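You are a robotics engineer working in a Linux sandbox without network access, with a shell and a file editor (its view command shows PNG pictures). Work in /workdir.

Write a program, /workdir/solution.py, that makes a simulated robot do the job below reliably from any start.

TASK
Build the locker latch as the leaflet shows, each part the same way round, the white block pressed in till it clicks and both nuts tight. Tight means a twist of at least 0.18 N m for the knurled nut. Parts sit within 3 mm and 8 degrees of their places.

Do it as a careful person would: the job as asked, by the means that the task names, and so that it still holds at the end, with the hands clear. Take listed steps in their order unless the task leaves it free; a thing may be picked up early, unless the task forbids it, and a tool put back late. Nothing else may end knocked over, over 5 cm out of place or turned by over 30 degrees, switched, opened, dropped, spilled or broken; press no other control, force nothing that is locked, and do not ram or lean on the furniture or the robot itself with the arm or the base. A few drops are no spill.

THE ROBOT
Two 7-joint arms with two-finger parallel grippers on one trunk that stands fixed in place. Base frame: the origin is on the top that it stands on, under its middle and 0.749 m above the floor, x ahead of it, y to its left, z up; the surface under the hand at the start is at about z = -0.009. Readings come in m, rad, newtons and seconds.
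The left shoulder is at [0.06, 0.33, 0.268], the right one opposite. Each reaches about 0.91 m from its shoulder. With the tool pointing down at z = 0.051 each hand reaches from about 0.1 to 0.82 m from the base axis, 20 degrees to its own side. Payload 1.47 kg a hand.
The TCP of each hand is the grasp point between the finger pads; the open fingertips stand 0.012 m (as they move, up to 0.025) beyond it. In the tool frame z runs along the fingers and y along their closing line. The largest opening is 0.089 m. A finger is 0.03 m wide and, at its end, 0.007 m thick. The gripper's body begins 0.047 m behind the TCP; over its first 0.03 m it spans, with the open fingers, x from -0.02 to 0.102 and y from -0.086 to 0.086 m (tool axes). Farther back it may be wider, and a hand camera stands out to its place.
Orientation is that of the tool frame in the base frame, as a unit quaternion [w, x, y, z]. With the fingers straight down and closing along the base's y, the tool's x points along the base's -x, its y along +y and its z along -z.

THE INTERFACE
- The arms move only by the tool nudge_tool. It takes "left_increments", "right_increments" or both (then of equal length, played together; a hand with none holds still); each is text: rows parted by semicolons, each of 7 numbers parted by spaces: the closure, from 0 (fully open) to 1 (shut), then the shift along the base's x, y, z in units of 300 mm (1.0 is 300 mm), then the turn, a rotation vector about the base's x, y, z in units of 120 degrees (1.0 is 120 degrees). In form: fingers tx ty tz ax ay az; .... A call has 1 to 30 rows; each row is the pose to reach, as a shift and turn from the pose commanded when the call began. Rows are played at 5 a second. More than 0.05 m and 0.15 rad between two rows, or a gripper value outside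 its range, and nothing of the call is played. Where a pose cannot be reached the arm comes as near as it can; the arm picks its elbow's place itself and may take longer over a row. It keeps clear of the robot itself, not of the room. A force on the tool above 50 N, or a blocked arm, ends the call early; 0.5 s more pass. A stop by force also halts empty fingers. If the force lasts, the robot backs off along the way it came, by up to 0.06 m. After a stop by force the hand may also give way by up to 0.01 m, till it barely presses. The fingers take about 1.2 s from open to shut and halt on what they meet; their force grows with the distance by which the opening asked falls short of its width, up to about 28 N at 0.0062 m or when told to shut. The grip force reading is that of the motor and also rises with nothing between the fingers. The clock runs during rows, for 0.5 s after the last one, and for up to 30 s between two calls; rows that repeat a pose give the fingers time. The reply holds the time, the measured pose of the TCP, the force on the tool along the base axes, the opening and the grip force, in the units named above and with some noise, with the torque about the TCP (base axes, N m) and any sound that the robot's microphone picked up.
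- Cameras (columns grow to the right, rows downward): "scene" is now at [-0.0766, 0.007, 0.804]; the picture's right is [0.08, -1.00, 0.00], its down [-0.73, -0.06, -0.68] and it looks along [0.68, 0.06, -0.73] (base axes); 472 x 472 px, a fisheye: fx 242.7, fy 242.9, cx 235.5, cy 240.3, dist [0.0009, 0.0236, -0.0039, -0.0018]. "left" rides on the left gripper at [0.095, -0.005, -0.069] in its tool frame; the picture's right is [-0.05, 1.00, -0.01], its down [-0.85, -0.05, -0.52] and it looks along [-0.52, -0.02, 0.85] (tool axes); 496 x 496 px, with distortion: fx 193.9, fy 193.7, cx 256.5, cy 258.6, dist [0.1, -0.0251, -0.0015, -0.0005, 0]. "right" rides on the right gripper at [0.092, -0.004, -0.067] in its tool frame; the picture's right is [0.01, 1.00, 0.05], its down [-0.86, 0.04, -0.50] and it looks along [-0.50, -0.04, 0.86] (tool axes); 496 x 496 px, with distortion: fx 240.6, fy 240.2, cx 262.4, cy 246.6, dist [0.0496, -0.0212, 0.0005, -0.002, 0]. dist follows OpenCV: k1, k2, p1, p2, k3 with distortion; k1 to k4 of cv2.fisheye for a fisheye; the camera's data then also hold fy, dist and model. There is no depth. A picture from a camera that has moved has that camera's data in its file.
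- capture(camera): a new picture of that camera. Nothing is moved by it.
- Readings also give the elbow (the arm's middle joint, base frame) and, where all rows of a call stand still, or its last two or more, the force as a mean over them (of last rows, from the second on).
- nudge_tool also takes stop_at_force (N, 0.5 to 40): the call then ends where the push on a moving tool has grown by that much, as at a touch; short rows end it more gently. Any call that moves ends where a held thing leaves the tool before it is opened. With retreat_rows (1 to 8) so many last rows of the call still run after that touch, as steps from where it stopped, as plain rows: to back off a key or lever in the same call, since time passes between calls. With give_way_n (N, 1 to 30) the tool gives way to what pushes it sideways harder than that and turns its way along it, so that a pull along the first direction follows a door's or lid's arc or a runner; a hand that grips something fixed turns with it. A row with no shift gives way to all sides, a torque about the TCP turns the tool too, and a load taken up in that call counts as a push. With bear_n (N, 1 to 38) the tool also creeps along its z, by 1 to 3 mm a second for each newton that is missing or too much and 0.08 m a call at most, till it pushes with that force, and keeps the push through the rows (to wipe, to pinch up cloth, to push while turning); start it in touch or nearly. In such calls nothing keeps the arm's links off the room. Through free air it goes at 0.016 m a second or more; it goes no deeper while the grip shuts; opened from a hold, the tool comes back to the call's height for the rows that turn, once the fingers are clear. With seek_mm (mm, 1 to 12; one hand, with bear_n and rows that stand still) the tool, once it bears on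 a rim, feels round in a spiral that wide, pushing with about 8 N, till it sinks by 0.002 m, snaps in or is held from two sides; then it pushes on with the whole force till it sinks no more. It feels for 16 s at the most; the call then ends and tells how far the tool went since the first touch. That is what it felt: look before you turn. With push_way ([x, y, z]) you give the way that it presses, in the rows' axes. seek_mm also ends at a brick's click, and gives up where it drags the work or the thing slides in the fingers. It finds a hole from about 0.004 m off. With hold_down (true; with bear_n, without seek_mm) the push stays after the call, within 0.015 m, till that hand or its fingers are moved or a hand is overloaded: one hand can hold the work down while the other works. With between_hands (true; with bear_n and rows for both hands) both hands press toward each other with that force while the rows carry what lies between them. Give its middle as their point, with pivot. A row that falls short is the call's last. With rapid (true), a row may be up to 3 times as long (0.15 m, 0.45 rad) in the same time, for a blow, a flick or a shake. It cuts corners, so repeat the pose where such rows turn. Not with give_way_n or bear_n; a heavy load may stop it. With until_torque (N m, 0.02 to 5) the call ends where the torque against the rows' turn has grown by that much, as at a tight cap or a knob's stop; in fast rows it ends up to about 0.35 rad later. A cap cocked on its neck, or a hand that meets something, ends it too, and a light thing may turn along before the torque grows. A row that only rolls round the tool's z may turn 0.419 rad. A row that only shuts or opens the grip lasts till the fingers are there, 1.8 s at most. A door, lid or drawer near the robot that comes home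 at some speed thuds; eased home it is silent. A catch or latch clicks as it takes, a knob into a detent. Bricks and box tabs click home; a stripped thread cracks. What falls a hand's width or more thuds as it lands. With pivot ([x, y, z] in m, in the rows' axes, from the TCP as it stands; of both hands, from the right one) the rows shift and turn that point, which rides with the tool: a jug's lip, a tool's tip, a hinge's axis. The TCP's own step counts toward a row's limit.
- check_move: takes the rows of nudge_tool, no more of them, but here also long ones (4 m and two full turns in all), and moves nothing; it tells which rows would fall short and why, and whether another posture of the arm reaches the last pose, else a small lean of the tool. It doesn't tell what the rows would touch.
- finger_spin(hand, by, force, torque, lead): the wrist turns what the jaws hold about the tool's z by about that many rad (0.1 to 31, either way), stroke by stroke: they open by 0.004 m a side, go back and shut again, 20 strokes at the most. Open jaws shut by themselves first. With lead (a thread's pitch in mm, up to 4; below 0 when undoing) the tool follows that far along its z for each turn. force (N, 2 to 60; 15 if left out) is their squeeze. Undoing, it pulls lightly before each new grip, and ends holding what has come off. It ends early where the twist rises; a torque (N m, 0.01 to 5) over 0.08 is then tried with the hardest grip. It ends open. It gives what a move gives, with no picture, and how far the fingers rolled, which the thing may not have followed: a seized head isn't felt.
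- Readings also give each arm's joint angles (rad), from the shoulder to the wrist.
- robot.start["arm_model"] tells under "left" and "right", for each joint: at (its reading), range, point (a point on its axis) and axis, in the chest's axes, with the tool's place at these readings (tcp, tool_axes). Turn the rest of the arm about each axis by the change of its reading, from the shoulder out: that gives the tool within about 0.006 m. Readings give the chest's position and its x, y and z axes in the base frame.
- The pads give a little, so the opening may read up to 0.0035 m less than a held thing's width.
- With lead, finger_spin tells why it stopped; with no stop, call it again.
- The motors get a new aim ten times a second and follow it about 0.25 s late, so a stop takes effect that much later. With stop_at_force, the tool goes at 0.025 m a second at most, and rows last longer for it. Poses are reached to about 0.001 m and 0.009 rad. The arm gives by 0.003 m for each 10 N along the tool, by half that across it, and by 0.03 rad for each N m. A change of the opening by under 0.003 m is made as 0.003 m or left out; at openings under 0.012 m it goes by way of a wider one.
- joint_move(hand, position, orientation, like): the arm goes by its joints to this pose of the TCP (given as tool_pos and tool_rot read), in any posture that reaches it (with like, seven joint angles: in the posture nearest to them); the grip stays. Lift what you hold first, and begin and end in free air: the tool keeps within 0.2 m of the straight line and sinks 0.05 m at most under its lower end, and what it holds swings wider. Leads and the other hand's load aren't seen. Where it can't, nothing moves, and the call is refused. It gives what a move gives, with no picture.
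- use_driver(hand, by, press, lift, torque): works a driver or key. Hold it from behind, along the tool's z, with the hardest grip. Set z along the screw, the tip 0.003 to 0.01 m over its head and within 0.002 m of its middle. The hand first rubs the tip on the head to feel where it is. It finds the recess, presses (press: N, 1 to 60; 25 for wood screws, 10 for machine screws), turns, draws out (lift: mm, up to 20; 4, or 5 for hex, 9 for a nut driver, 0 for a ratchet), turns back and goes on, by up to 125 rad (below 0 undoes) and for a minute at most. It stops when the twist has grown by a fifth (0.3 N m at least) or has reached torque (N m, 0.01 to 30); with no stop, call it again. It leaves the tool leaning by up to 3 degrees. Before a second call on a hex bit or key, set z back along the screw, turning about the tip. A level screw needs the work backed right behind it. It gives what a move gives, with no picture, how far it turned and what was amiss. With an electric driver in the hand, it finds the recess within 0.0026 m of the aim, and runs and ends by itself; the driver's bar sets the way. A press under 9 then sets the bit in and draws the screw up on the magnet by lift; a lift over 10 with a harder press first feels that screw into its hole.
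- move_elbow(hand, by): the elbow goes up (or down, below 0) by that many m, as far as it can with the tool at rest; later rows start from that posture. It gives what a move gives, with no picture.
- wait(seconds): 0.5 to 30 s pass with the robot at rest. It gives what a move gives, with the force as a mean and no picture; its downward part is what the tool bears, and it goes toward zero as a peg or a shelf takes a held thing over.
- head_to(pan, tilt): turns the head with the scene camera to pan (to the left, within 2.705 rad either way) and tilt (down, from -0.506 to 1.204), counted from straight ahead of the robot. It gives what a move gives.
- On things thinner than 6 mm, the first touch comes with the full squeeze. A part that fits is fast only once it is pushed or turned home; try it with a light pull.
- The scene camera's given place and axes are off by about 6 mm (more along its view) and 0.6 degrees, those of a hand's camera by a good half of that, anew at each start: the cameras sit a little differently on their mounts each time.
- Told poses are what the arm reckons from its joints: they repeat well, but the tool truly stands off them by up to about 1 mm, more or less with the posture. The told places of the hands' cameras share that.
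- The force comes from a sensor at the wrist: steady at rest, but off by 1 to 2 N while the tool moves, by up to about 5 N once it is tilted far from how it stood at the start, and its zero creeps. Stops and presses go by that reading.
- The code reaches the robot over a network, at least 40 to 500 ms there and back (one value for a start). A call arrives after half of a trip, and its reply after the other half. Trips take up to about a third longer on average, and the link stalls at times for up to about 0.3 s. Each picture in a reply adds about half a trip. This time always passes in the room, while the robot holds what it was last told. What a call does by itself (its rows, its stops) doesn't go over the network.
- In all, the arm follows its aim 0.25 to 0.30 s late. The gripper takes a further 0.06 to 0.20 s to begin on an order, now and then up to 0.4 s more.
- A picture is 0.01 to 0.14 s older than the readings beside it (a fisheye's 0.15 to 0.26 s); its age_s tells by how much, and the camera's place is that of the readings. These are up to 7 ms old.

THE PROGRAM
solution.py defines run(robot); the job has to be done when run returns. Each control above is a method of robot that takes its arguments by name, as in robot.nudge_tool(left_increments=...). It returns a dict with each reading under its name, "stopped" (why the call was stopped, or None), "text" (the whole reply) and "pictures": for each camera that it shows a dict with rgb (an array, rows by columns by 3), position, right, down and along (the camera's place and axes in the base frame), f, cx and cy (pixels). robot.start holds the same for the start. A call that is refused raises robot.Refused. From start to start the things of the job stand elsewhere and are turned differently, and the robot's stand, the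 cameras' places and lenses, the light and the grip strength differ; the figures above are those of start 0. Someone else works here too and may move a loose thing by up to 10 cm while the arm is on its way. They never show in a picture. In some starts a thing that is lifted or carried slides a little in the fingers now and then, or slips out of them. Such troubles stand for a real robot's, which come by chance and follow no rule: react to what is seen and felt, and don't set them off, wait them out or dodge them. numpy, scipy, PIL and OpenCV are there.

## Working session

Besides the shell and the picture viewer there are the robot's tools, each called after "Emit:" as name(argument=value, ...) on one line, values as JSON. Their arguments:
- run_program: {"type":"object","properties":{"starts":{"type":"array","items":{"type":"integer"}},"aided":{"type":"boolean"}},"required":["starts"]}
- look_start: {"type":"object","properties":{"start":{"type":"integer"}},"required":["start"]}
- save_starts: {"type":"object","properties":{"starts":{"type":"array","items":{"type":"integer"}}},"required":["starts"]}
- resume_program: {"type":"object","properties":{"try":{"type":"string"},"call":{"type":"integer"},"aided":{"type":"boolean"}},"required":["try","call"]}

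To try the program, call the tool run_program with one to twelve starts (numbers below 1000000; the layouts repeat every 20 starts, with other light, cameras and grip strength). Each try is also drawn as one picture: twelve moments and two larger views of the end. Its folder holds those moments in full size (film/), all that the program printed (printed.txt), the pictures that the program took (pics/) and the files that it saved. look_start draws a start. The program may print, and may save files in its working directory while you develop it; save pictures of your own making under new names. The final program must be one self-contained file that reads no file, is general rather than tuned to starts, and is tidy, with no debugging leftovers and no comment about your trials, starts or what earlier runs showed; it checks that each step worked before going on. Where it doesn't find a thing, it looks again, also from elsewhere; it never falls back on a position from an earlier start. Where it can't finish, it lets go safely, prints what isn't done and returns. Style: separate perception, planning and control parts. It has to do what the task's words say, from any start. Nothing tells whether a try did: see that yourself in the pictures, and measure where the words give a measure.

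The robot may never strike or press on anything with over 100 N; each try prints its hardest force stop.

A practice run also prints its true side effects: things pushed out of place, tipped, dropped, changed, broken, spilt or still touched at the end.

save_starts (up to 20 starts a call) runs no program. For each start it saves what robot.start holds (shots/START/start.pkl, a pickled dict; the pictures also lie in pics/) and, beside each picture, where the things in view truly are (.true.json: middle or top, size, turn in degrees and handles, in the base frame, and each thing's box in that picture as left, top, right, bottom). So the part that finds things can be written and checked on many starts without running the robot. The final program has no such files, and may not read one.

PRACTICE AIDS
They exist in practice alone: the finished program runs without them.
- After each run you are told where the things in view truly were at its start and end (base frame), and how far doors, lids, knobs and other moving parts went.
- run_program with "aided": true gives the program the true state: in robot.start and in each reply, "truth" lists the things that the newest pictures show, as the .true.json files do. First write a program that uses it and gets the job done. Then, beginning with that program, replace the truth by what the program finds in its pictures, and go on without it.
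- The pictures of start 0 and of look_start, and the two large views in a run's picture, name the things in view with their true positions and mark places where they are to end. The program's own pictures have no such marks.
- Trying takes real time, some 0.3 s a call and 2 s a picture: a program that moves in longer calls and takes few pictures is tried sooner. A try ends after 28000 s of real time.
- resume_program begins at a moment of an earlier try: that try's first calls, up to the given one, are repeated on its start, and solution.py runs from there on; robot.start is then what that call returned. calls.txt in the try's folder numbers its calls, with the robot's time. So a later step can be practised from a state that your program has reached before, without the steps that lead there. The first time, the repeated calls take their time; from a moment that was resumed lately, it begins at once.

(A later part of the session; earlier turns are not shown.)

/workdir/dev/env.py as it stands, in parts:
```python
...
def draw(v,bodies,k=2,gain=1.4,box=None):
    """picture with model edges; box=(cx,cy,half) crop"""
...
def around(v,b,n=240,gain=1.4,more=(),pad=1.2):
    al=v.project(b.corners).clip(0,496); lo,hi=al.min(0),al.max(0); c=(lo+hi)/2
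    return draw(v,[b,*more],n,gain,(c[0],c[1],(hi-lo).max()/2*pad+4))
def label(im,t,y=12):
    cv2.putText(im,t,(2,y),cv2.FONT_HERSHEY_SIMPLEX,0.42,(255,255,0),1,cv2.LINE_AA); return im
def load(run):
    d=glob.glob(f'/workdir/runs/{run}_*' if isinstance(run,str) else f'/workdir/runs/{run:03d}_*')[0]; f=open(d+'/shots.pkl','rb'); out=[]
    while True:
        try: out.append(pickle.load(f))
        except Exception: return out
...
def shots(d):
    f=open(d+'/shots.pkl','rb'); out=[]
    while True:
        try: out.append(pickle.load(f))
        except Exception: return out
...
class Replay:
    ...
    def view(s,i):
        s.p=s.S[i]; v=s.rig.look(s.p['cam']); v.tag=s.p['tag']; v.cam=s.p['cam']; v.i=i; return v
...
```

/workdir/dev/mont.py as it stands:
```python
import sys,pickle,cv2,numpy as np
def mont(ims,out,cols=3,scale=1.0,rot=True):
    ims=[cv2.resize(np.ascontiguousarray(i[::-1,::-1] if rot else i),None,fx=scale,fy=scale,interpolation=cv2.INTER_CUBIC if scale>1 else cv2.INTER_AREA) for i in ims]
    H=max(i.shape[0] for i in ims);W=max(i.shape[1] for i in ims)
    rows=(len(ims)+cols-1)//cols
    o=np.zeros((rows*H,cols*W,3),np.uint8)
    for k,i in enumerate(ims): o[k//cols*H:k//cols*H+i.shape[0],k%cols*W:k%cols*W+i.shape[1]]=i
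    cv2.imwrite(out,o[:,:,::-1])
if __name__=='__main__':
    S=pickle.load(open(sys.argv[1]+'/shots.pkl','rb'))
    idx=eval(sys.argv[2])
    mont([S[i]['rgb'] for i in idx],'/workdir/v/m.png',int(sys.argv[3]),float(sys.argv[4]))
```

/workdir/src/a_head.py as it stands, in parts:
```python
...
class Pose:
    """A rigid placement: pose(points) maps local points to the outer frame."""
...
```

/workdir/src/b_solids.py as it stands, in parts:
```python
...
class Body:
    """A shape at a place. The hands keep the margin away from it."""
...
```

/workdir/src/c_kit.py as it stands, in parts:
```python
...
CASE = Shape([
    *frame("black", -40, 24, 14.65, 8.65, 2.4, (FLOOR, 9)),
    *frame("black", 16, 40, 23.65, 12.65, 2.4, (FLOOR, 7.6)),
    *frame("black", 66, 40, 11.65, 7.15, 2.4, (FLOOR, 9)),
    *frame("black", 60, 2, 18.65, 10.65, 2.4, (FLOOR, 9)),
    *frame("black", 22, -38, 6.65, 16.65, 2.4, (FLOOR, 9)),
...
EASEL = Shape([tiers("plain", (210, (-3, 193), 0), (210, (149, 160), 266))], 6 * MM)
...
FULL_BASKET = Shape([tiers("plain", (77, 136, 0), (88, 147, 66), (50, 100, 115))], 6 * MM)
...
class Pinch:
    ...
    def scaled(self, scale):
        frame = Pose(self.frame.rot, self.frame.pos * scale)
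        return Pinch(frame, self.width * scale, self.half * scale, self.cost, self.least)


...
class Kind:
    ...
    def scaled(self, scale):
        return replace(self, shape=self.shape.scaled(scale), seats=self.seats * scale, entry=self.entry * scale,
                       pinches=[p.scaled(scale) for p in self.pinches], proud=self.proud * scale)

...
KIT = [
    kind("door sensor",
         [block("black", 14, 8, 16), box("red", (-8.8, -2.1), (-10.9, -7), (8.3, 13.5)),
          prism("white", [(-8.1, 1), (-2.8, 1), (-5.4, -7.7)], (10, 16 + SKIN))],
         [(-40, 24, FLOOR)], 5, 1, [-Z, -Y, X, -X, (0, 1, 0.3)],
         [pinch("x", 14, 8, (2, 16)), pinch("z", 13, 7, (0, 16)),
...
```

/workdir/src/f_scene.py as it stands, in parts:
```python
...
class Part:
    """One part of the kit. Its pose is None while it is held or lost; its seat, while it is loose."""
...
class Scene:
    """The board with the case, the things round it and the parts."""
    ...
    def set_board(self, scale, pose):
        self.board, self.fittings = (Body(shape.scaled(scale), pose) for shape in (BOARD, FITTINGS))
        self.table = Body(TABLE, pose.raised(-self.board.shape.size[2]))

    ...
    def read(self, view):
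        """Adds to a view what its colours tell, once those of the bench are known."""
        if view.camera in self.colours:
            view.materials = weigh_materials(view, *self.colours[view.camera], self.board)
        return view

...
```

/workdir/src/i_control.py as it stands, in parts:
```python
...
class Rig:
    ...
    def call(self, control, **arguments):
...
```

Emit:
run_program(starts=[2,8,7,12], aided=true)

```text
start 2: the program ran to its end; ended at 1146 s after 727 calls; force stops 0; side effects: none; picture: runs/016_start2/film.png
truly, at the start (base frame, m): brass bush middle [0.286, 0.23, 0.012], turned -42.0 degrees; latch claw middle [0.515, 0.262, 0.009], turned -91.0 degrees; latch pawl middle [0.504, 0.357, 0.009], turned -125.0 degrees; solenoid middle [0.427, -0.103, 0.013], turned -170.0 degrees; door sensor middle [0.32, 0.329, 0.011], turned 6.0 degrees; door ejector middle [0.187, 0.157, -0.001], turned -1.0 degrees; relay circuit middle [0.336, 0.151, 0.012], turned 158.0 degrees; spacer middle [0.496, -0.156, 0.014], turned -117.0 degrees; spacer middle [0.246, -0.399, -0.002], turned -140.0 degrees; latch cover middle [0.393, -0.236, 0.021], turned 76.0 degrees; knurled nut middle [0.225, -0.29, 0.01], turned -82.0 degrees; knurled nut middle [0.291, -0.264, 0.01], turned -158.0 degrees; latch kit board middle [0.372, 0.003, 0.001], turned -97.0 degrees; latch case middle [0.339, 0.007, 0.023], turned -97.0 degrees; leaflet middle [0.638, 0.002, 0.124], turned -97.0 degrees; red t-shirt middle [0.487, 0.502, 0.029], its own corners (two of the hem, then the upper outer ends) [[0.421, 0.516, -0.003], [0.481, 0.503, -0.002], [0.511, 0.409, 0.002], [0.438, 0.57, -0.003]], the middle of its top edge [0.586, 0.466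, -0.002], 18% lying open
truly, at the end (base frame, m): brass bush middle [0.487, 0.368, 0.014], turned 74.0 degrees; latch claw middle [0.515, 0.262, 0.009], turned -91.0 degrees; latch pawl middle [0.476, 0.362, 0.008], turned -100.0 degrees; solenoid middle [0.334, -0.046, 0.017], turned -97.0 degrees; relay circuit middle [0.374, -0.012, 0.016], turned -96.0 degrees; spacer middle [0.246, -0.399, -0.002], turned -140.0 degrees; latch cover middle [0.393, -0.236, 0.021], turned 76.0 degrees; knurled nut middle [0.225, -0.29, 0.01], turned -82.0 degrees; red t-shirt middle [0.487, 0.502, 0.029], its own corners (two of the hem, then the upper outer ends) [[0.421, 0.516, -0.003], [0.481, 0.503, -0.002], [0.511, 0.409, 0.002], [0.438, 0.57, -0.003]], the middle of its top edge [0.586, 0.466, -0.002], 18% lying open
Stopped: the latch pawl couldn't be built in.

start 8: the program ran to its end; ended at 918 s after 694 calls; force stops 0; side effects: none; picture: runs/016_start8/film.png
truly, at the start (base frame, m): latch claw middle [0.414, 0.083, 0.014], turned 151.0 degrees; latch pawl middle [0.204, -0.061, 0.014], turned 50.0 degrees; solenoid middle [0.355, 0.23, 0.018], turned 47.0 degrees; door sensor middle [0.354, 0.176, 0.016], turned 142.0 degrees; door ejector middle [0.166, 0.179, 0.016], turned -169.0 degrees; relay circuit middle [0.251, 0.131, 0.017], turned -97.0 degrees; spacer middle [0.349, -0.401, 0.019], turned 57.0 degrees; latch cover middle [0.453, -0.314, 0.026], turned 108.0 degrees; terminal block middle [0.286, -0.399, 0.014], turned -147.0 degrees; knurled nut middle [0.47, -0.473, 0.015], turned 65.0 degrees; knurled nut middle [0.386, -0.436, 0.015], turned -175.0 degrees; leaflet middle [0.617, -0.08, 0.129], turned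 -79.0 degrees; latch kit board middle [0.359, -0.128, 0.006], turned -77.0 degrees; latch case middle [0.326, -0.135, 0.028], turned -77.0 degrees
truly, at the end (base frame, m): brass bush middle [0.181, -0.071, 0.007], turned 75.0 degrees; brass bush middle [0.292, -0.108, 0.021], turned 154.0 degrees; latch claw middle [0.414, 0.083, 0.014], turned 151.0 degrees; latch pawl middle [0.172, -0.073, 0.017], turned 78.0 degrees; solenoid middle [0.339, -0.188, 0.022], turned -77.0 degrees; door sensor middle [0.338, -0.093, 0.02], turned -77.0 degrees; door ejector middle [0.29, -0.165, 0.02], turned -77.0 degrees; relay circuit middle [0.366, -0.142, 0.021], turned -77.0 degrees; spacer middle [0.234, -0.292, 0.008], turned -32.0 degrees; latch cover middle [0.453, -0.314, 0.026], turned 108.0 degrees; red t-shirt middle [0.302, 0.381, 0.034], its own corners (two of the hem, then the upper outer ends) [[0.235, 0.372, 0.002], [0.296, 0.379, 0.003], [0.356, 0.301, 0.006], [0.233, 0.429, 0.002]], the middle of its top edge [0.407, 0.38, 0.002], 18% lying open; returns basket middle [0.313, 0.375, 0.031], turned -77.0 degrees
Stopped: no latch pawl is to be found.

start 7: the program ran to its end; ended at 531 s after 318 calls; force stops 0; side effects: none; picture: runs/016_start7/film.png
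truly, at the start (base frame, m): brass bush middle [0.238, 0.284, 0.014], turned 63.0 degrees; latch claw middle [0.412, 0.205, 0.011], turned -4.0 degrees; latch pawl middle [0.305, 0.292, 0.011], turned -99.0 degrees; solenoid middle [0.446, 0.12, 0.015], turned -168.0 degrees; door sensor middle [0.341, 0.349, 0.013], turned -40.0 degrees; door ejector middle [0.127, 0.214, 0.001], turned -122.0 degrees; relay circuit middle [0.417, 0.32, 0.014], turned 125.0 degrees; spacer middle [0.49, -0.183, 0.016], turned -14.0 degrees; latch cover middle [0.404, -0.21, 0.023], turned 89.0 degrees; terminal block middle [0.335, 0.145, 0.011], turned -68.0 degrees; knurled nut middle [0.299, -0.326, 0.012], turned 65.0 degrees; latch kit board middle [0.344, -0.006, 0.003], turned -87.0 degrees; latch case middle [0.311, -0.008, 0.025], turned -87.0 degrees; leaflet middle [0.604, 0.073, 0.126], turned -86.0 degrees; red t-shirt middle [0.371, 0.505, 0.03], its own corners (two of the hem, then the upper outer ends) [[0.303, 0.507, -0.001], [0.365, 0.504, -0.001], [0.411, 0.417, 0.003], [0.311, 0.564, -0.001]], the middle of its top edge [0.475, 0.487, -0.001], 18% lying open; returns basket middle [0.38, 0.497, 0.025], turned -87.0 degrees
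truly, at the end (base frame, m): latch claw middle [0.412, 0.205, 0.011], turned -4.0 degrees; latch pawl middle [0.305, 0.292, 0.011], turned -99.0 degrees; solenoid middle [0.446, 0.12, 0.015], turned -168.0 degrees; door sensor middle [0.33, 0.031, 0.017], turned -87.0 degrees; door ejector middle [0.062, 0.214, 0.001], turned -119.0 degrees; relay circuit middle [0.35, -0.021, 0.018], turned -87.0 degrees; spacer middle [0.232, -0.4, 0.0], turned -176.0 degrees; latch cover middle [0.404, -0.21, 0.023], turned 89.0 degrees; terminal block middle [0.353, -0.068, 0.018], turned -87.0 degrees; knurled nut middle [0.238, -0.197, 0.012], turned 108.0 degrees; red t-shirt middle [0.371, 0.505, 0.03], its own corners (two of the hem, then the upper outer ends) [[0.303, 0.507, -0.001], [0.365, 0.504, -0.001], [0.411, 0.417, 0.003], [0.311, 0.564, -0.001]], the middle of its top edge [0.475, 0.487, -0.001], 18% lying open; returns basket middle [0.38, 0.497, 0.025], turned -87.0 degrees
Stopped: the right arm fell short: None.

start 12: the program ran to its end; ended at 450 s after 358 calls; force stops 0; side effects: none; picture: runs/016_start12/film.png
truly, at the start (base frame, m): brass bush middle [0.23, 0.111, 0.013], turned -1.0 degrees; latch claw middle [0.444, 0.306, 0.01], turned -176.0 degrees; latch pawl middle [0.242, 0.339, 0.01], turned 138.0 degrees; solenoid middle [0.311, 0.328, 0.013], turned -52.0 degrees; door sensor middle [0.397, 0.215, 0.012], turned 161.0 degrees; relay circuit middle [0.361, 0.291, 0.013], turned -28.0 degrees; spacer middle [0.236, -0.026, 0.015], turned 172.0 degrees; spacer middle [0.297, -0.315, 0.015], turned 100.0 degrees; latch cover middle [0.437, -0.205, 0.022], turned 106.0 degrees; terminal block middle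 [0.131, -0.266, -0.001], turned 139.0 degrees; knurled nut middle [0.269, -0.257, 0.011], turned -143.0 degrees; knurled nut middle [0.348, -0.225, 0.011], turned -93.0 degrees; leaflet middle [0.618, 0.045, 0.125], turned -80.0 degrees; latch kit board middle [0.352, 0.001, 0.002], turned -80.0 degrees; latch case middle [0.319, -0.005, 0.024], turned -80.0 degrees; red t-shirt middle [0.324, 0.511, 0.029], its own corners (two of the hem, then the upper outer ends) [[0.256, 0.507, -0.002], [0.317, 0.51, -0.002], [0.372, 0.428, -0.001], [0.257, 0.563, -0.003]], the middle of its top edge [0.428, 0.505, -0.002], 19% lying open
truly, at the end (base frame, m): brass bush middle [0.16, 0.146, 0.002], turned 79.0 degrees; brass bush middle [0.23, 0.111, 0.013], turned -1.0 degrees; latch claw middle [0.444, 0.306, 0.01], turned -176.0 degrees; latch pawl middle [0.242, 0.339, 0.01], turned 138.0 degrees; solenoid middle [0.311, 0.328, 0.013], turned -52.0 degrees; door sensor middle [0.334, 0.037, 0.015], turned -81.0 degrees; door ejector middle [0.183, 0.261, 0.012], turned -39.0 degrees; relay circuit middle [0.36, -0.013, 0.017], turned -80.0 degrees; spacer middle [0.236, -0.026, 0.015], turned 172.0 degrees; latch cover middle [0.437, -0.205, 0.022], turned 106.0 degrees; terminal block middle [0.131, -0.266, -0.001], turned 139.0 degrees; red t-shirt middle [0.324, 0.511, 0.029], its own corners (two of the hem, then the upper outer ends) [[0.256, 0.507, -0.002], [0.317, 0.51, -0.002], [0.372, 0.428, -0.001], [0.257, 0.563, -0.003]], the middle of its top edge [0.428, 0.505, -0.002], 19% lying open; returns basket middle [0.334, 0.505, 0.023], turned -80.0 degrees
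Stopped: no terminal block is to be found.
```

```bash
cd /workdir && cat >> dev/env.py <<'EOF'
def stream(f):
    f=open(f,'rb'); out=[]
    while True:
        try: out.append(pickle.load(f))
        except Exception: return out
class Run:
    """a finished try: views and the scene as they were at each mark"""
    def __init__(s,d):
        s.d=d if '/' in d else glob.glob('/workdir/runs/%03d_start%s'%(int(d.split(':')[0]),d.split(':')[1]))[0]; s.S=shots(s.d); s.M=stream(s.d+'/marks.pkl'); s.R=Replay(s.S); s.kinds=None
    def at(s,call): return min(s.M,key=lambda m:abs(m['call']-call))
    def scene(s,m):
        z=m['scene']; sc=Scene(); k=z['scale']; P=lambda p:p and Pose(*p)
        sc.set_board(k,P(z['board'])); sc.case=Body(CASE.scaled(k),P(z['case'])); sc.leaflet=Body(EASEL,P(z['leaflet']),.006); sc.colours=z['colours']
        if z['basket']: sc.basket=Body(FULL_BASKET.scaled(z['basket'][1]),P(z['basket'][0]),.004)
        s.kinds=sc.kinds=s.kinds or [q.scaled(k) for q in KIT]; sc.parts=[Part(q) for q in sc.kinds for _ in q.seats]
        for p,(a,b) in zip(sc.parts,z['parts']): p.pose,p.seat=P(a),b
        for c in z['mounts']: s.R.rig.mounts[c][:]=z['mounts'][c]
        s.R.rig.scene=sc; return sc,[q for q in sc.kinds if q.name==m['name']][0],P(m['pose'])
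    def views(s,ii): return [s.R.view(i) for i in ii]
EOF
cat > dev/show.py <<'EOF'
"""show.py run:start@call[,call..][:f] ...  draws marks (f: full pictures; sN: shot N)"""
exec(open('/workdir/dev/env.py').read())
ims=[]; N=int(os.environ.get('N',220))
for a in sys.argv[1:]:
    d,cs=a.split('@'); r=Run(d)
    for c in cs.split(','):
        if c[0]=='s':
            i=int(c[1:]); r.scene(r.at(r.S[i]['call'])); v=r.views([i])[0]; ims.append(label(draw(v,[],N,1.4,(248,248,248)),f'{d} s{i}')); continue
        full=c.endswith('f'); m=r.at(int(c.rstrip('f'))); sc,k,p=r.scene(m)
        for v in r.views(m['shots'][:int(os.environ.get('K',3))]):
            b=[Body(k.shape,p)] if p else []
            ims.append(label(draw(v,b,N,1.4,(248,248,248)) if full or not p else around(v,b[0],N,1.5,pad=float(os.environ.get('PAD',2.0))),f"{d} c{m['call']} {m['what']} "+' '.join('%.2f'%x for x in m['values'])))
mont(ims,'/workdir/v/a.png',min(len(ims),max(1,1330//N)),1,False)
EOF
cat > dev/lg.sh <<'EOF'
# lg.sh run start from-call to-call [exclude regex]
awk -v a=$3 -v b=$4 '{ if ($2 ~ /^c[0-9]+$/) c=substr($2,2)+0; if (c>=a && c<=b) print }' /workdir/runs/$(printf %03d $1)_start$2/log.txt | grep -v -E "case in view|'stop_at_force'.*: force\"|${5:-zzzz}" | sed -E 's/^\[[0-9]+ (c[0-9]+ s[0-9]+) r[0-9]+\]/\1/; s/ +/ /g; s/\[ /[/g' | cut -c1-${W:-170}
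EOF
for s in 2 8 7 12; do echo == $s; bash dev/lg.sh 16 $s 112 999 | grep -E "SETB|check|Trace|Error|no view|miss|refused|pressed|drift" | cut -c1-130; done
```

```text
== 2
c131 s37 check door sensor 1.13 0.874 [-0.02 -0.1 0.57 7.64 1.82 3.7 ]
c164 s45 check relay circuit 1.505 0.9471 [0.08 0.03 0.83 2.85 -6.05 13.36]
c184 s50 > check_move {} {'left hand would fall short': 'row 1, 2, 3, 4, 5, 6, 7, 8, 9, 10, 11, 12, 13, 14, 15, 16, 17, 18, 19, 20
c185 s50 > check_move {} {'left hand would fall short': 'row 1, 2, 3, 4, 5, 6, 7, 8, 9, 10, 11, 12, 13, 14, 15, 16, 17, 18, 19, 20
c204 s53 > check_move {} {'right hand would fall short': 'row 17, 18, 19, 20, 21 (row 17: the arm would meet the other arm; short 
c245 s61 check terminal block 1.48 0.9564 [-0.18 -0.06 2.5 -8.28 10.08 -2.33]
c259 s61 pressed [0.84 1.09 -1.61 0.39 -7.62 -1.73] [-3. -3.1 21.4]
c265 s61 > check_move {} {'right hand would fall short': 'row 8 (row 8: the arm would meet the other arm; short by 0.016 m and 0.0
c266 s61 > check_move {} {'right hand would fall short': 'row 11 (row 11: the arm would meet the other arm; short by 0.017 m and 0
c267 s61 > check_move {} {'right hand would fall short': 'row 8 (row 8: the arm would meet the other arm; short by 0.016 m and 0.0
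c268 s61 > check_move {} {'right hand would fall short': 'row 11 (row 11: the arm would meet the other arm; short by 0.017 m and 0
c271 s61 miss [-14.92 11.56 -9.85 -2.92 -4.98 36.32] [1.44 0.26 0.04 2.14 -0.21 0.76 1.79]
c271 s61 no view the right arm fell short: None
c272 s61 > check_move {} {'right hand would fall short': 'row 1, 2, 3 (row 1: the arm would meet the other arm; short by 0.006 m a
c273 s61 > check_move {} {'right hand would fall short': 'row 1, 2, 3 (row 1: the arm would meet the other arm; short by 0.006 m a
c304 s68 check door ejector 1.233 1.216 [0.18 0.71 0.52 -3.02 -4.26 -2.98]
c324 s73 SETBACK solenoid it slipped out of the fingers
c371 s84 check solenoid 1.349 1.182 [0.77 0.33 0.61 -9.4 -63.86 -16.84]
c409 s92 check brass bush 1.392 0.5177 [0.9 0.33 1.05 15.65 -2.93 8.24]
c443 s100 check brass bush 1.401 0.5472 [0.64 0.27 0.73 17.16 6.68 0.71]
c507 s111 SETBACK latch pawl it doesn't go in
c581 s122 SETBACK latch pawl it doesn't go in
c652 s133 SETBACK latch pawl it doesn't go in
c678 s138 SETBACK latch pawl it slipped out of the fingers
c705 s145 SETBACK latch pawl the fingers met something
c723 s149 SETBACK latch pawl the fingers met something
== 8
c138 s37 check door sensor 1.604 0.9978 [-0.24 -0.53 0.39 -2.15 0.53 -0.24]
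c171 s45 check relay circuit 1.551 0.7656 [-0.09 0.61 0.59 1.22 8.54 -0.37]
c236 s58 check terminal block 0.647 0.8025 [-1.71 0.11 -1.25 20.91 86.41 -14.83]
c245 s61 check terminal block 1.052 0.9694 [-0.87 0.06 -0.82 -1.34 34.6 1.94]
c261 s61 pressed [0.75 -0.1 1.28 -7.71 -7.44 -1.11] [-2.8 5. 18.4]
c312 s72 check door ejector 1.347 1.251 [-0.14 0.2 0.79 -10.42 8.56 -4.89]
c332 s77 drift [1.04 0.75 -0.83 0. 1.22 -0.01 -0.88]
c346 s80 check solenoid 1.471 1.363 [0.53 -0.8 1. 8.84 -61.64 5.49]
c380 s88 check brass bush 1.24 0.4623 [0.19 -0.6 0.58 -16.24 -76.05 1.6 ]
c415 s96 check brass bush 1.217 0.796 [0.53 -0.26 0.25 71.94 -91.43 7.68]
c425 s99 check brass bush 1.263 0.366 [0.4 -0.38 1.18 0.09 -1.68 -2.52]
c493 s110 SETBACK latch pawl it doesn't go in
== 7
c137 s37 check door sensor 1.142 0.8564 [0.59 -0.5 -0.19 3.84 -0.71 -8.42]
c172 s45 check relay circuit 1.695 0.898 [0.85 -0.46 0.24 -8.62 -20.36 -5.5 ]
c233 s58 check terminal block 1.654 0.9941 [-0.08 0.46 1.66 1.26 9.12 -2.08]
c243 s58 pressed [0.44 -0.3 -0.88 2.77 -1.94 -1.42] [-2.5 -3.4 13.9]
c256 s60 > check_move {} {'right hand would fall short': 'row 2, 3, 4, 5, 6, 7, 8, 9, 10, 11, 12, 13, 14, 15, 16, 17, 18 (row 2: t
c257 s60 > check_move {} {'right hand would fall short': 'row 2, 3, 4, 5, 6, 7, 8, 9, 10, 11, 12, 13, 14, 15, 16, 17, 18 (row 2: t
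c265 s62 > check_move {} {'right hand would fall short': 'row 1, 2, 3, 4, 5, 6, 7, 8, 9, 10, 11, 12, 13, 14, 15, 16 (row 1: the ar
c266 s62 > check_move {} {'right hand would fall short': 'row 1, 2, 3, 4, 5, 6, 7, 8, 9, 10, 11, 12, 13, 14, 15, 16 (row 1: the ar
c271 s63 > check_move {} {'right hand would fall short': 'row 1, 2, 3, 4, 5, 6, 7, 8, 9, 10, 11, 12, 13, 14, 15, 16, 17, 18, 19, 2
c272 s63 > check_move {} {'right hand would fall short': 'row 1, 2, 3, 4, 5, 6, 7, 8, 9, 10, 11, 12, 13, 14, 15, 16, 17, 18, 19, 2
c280 s65 > check_move {} {'right hand would fall short': 'row 4 (row 4: the arm would meet the other arm; short by 0.038 m and 0.0
c281 s65 > check_move {} {'right hand would fall short': 'row 4, 5 (row 4: the arm would meet the other arm; short by 0.013 m and 
c282 s65 > check_move {} {'right hand would fall short': 'row 4 (row 4: the arm would meet the other arm; short by 0.038 m and 0.0
c283 s65 > check_move {} {'right hand would fall short': 'row 4, 5 (row 4: the arm would meet the other arm; short by 0.013 m and 
c286 s65 miss [-15.47 26.35 -3.53 2.25 -5.7 46.89] [1.25 0.18 -0.02 2.02 0.18 0.93 -1.51]
c286 s65 no view the right arm fell short: None
c287 s65 > check_move {} {'right hand would fall short': 'row 1 (row 1: the arm would meet the other arm; short by 0.029 m and 0.0
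c288 s65 > check_move {} {'right hand would fall short': 'row 1 (row 1: the arm would meet the other arm; short by 0.029 m and 0.0
c289 s65 > check_move {} {'right hand would fall short': 'row 1 (row 1: the arm would meet the other arm; short by 0.029 m and 0.0
c290 s65 > check_move {} {'right hand would fall short': 'row 1 (row 1: the arm would meet the other arm; short by 0.029 m and 0.0
c293 s65 miss [-17.22 26.16 -3.63 1.86 1.41 58.65] [1.2 0.16 0.02 2.05 0.17 0.91 -1.44]
c293 s65 no view the right arm fell short: None
c294 s65 > check_move {} {'right hand would fall short': 'row 1, 2, 3 (row 1: the arm would meet the other arm; short by 0.038 m a
c295 s65 > check_move {} {'right hand would fall short': 'row 1, 2, 3, 4 (row 1: the arm would meet the other arm; short by 0.028 
c296 s65 > check_move {} {'right hand would fall short': 'row 1, 2, 3 (row 1: the arm would meet the other arm; short by 0.038 m a
c297 s65 > check_move {} {'right hand would fall short': 'row 1, 2, 3, 4 (row 1: the arm would meet the other arm; short by 0.028 
c305 s67 > check_move {} {'right hand would fall short': 'row 1, 2, 3, 4, 5, 6, 7, 8, 9, 10, 11, 12, 13, 14, 15, 16, 17, 18 (row 1
c306 s67 > check_move {} {'right hand would fall short': 'row 1, 2, 3, 4, 5, 6, 7, 8, 9, 10, 11, 12, 13, 14, 15, 16, 17, 18 (row 1
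c312 s68 > check_move {} {'right hand would fall short': 'row 1, 2, 3, 4, 5, 6, 7, 8, 9, 10, 11, 12, 13, 14, 15, 16, 17, 18, 19 (r
c313 s68 > check_move {} {'right hand would fall short': 'row 1, 2, 3, 4, 5, 6, 7, 8, 9, 10, 11, 12, 13, 14, 15, 16, 17, 18, 19 (r
c314 s68 miss [176.3 -133.89 105.7 0. 0. -447.11] [1.46 0.29 0.05 2.19 -0.2 0.56 0.85]
c314 s68 SETBACK door ejector the right arm fell short: None
c315 s68 miss [-1.49 -1.84 29.92 0. 0. 0. ] [1.46 0.29 0.05 2.19 -0.2 0.56 0.85]
== 12
c129 s36 check door sensor 1.191 0.7751 [-0.1 0.38 0.15 5.2 0.71 -18.12]
c162 s44 check relay circuit 1.571 0.869 [-0.1 0.44 0.35 -2.05 2.45 0.48]
c227 s63 > check_move {} {'right hand would fall short': 'row 1, 2, 3, 4, 5, 6, 7, 8, 9, 10, 11, 12, 13, 14, 15, 16, 17, 18, 19, 2
c228 s63 > check_move {} {'right hand would fall short': 'row 1, 2, 3, 4, 5, 6, 7, 8, 9, 10, 11, 12, 13, 14, 15, 16, 17, 18, 19, 2
c236 s65 > check_move {} {'right hand would fall short': 'row 3, 4, 5, 6, 7, 8, 9, 10, 11, 12, 13, 14, 15, 16, 17, 18, 19, 20, 21,
c237 s65 > check_move {} {'right hand would fall short': 'row 3, 4, 5, 6, 7, 8, 9, 10, 11, 12, 13, 14, 15, 16, 17, 18, 19, 20, 21,
c282 s78 > check_move {} {'left hand would fall short': "row 17 (row 17: the arm would meet the robot's body; short by 0.021 m and
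```

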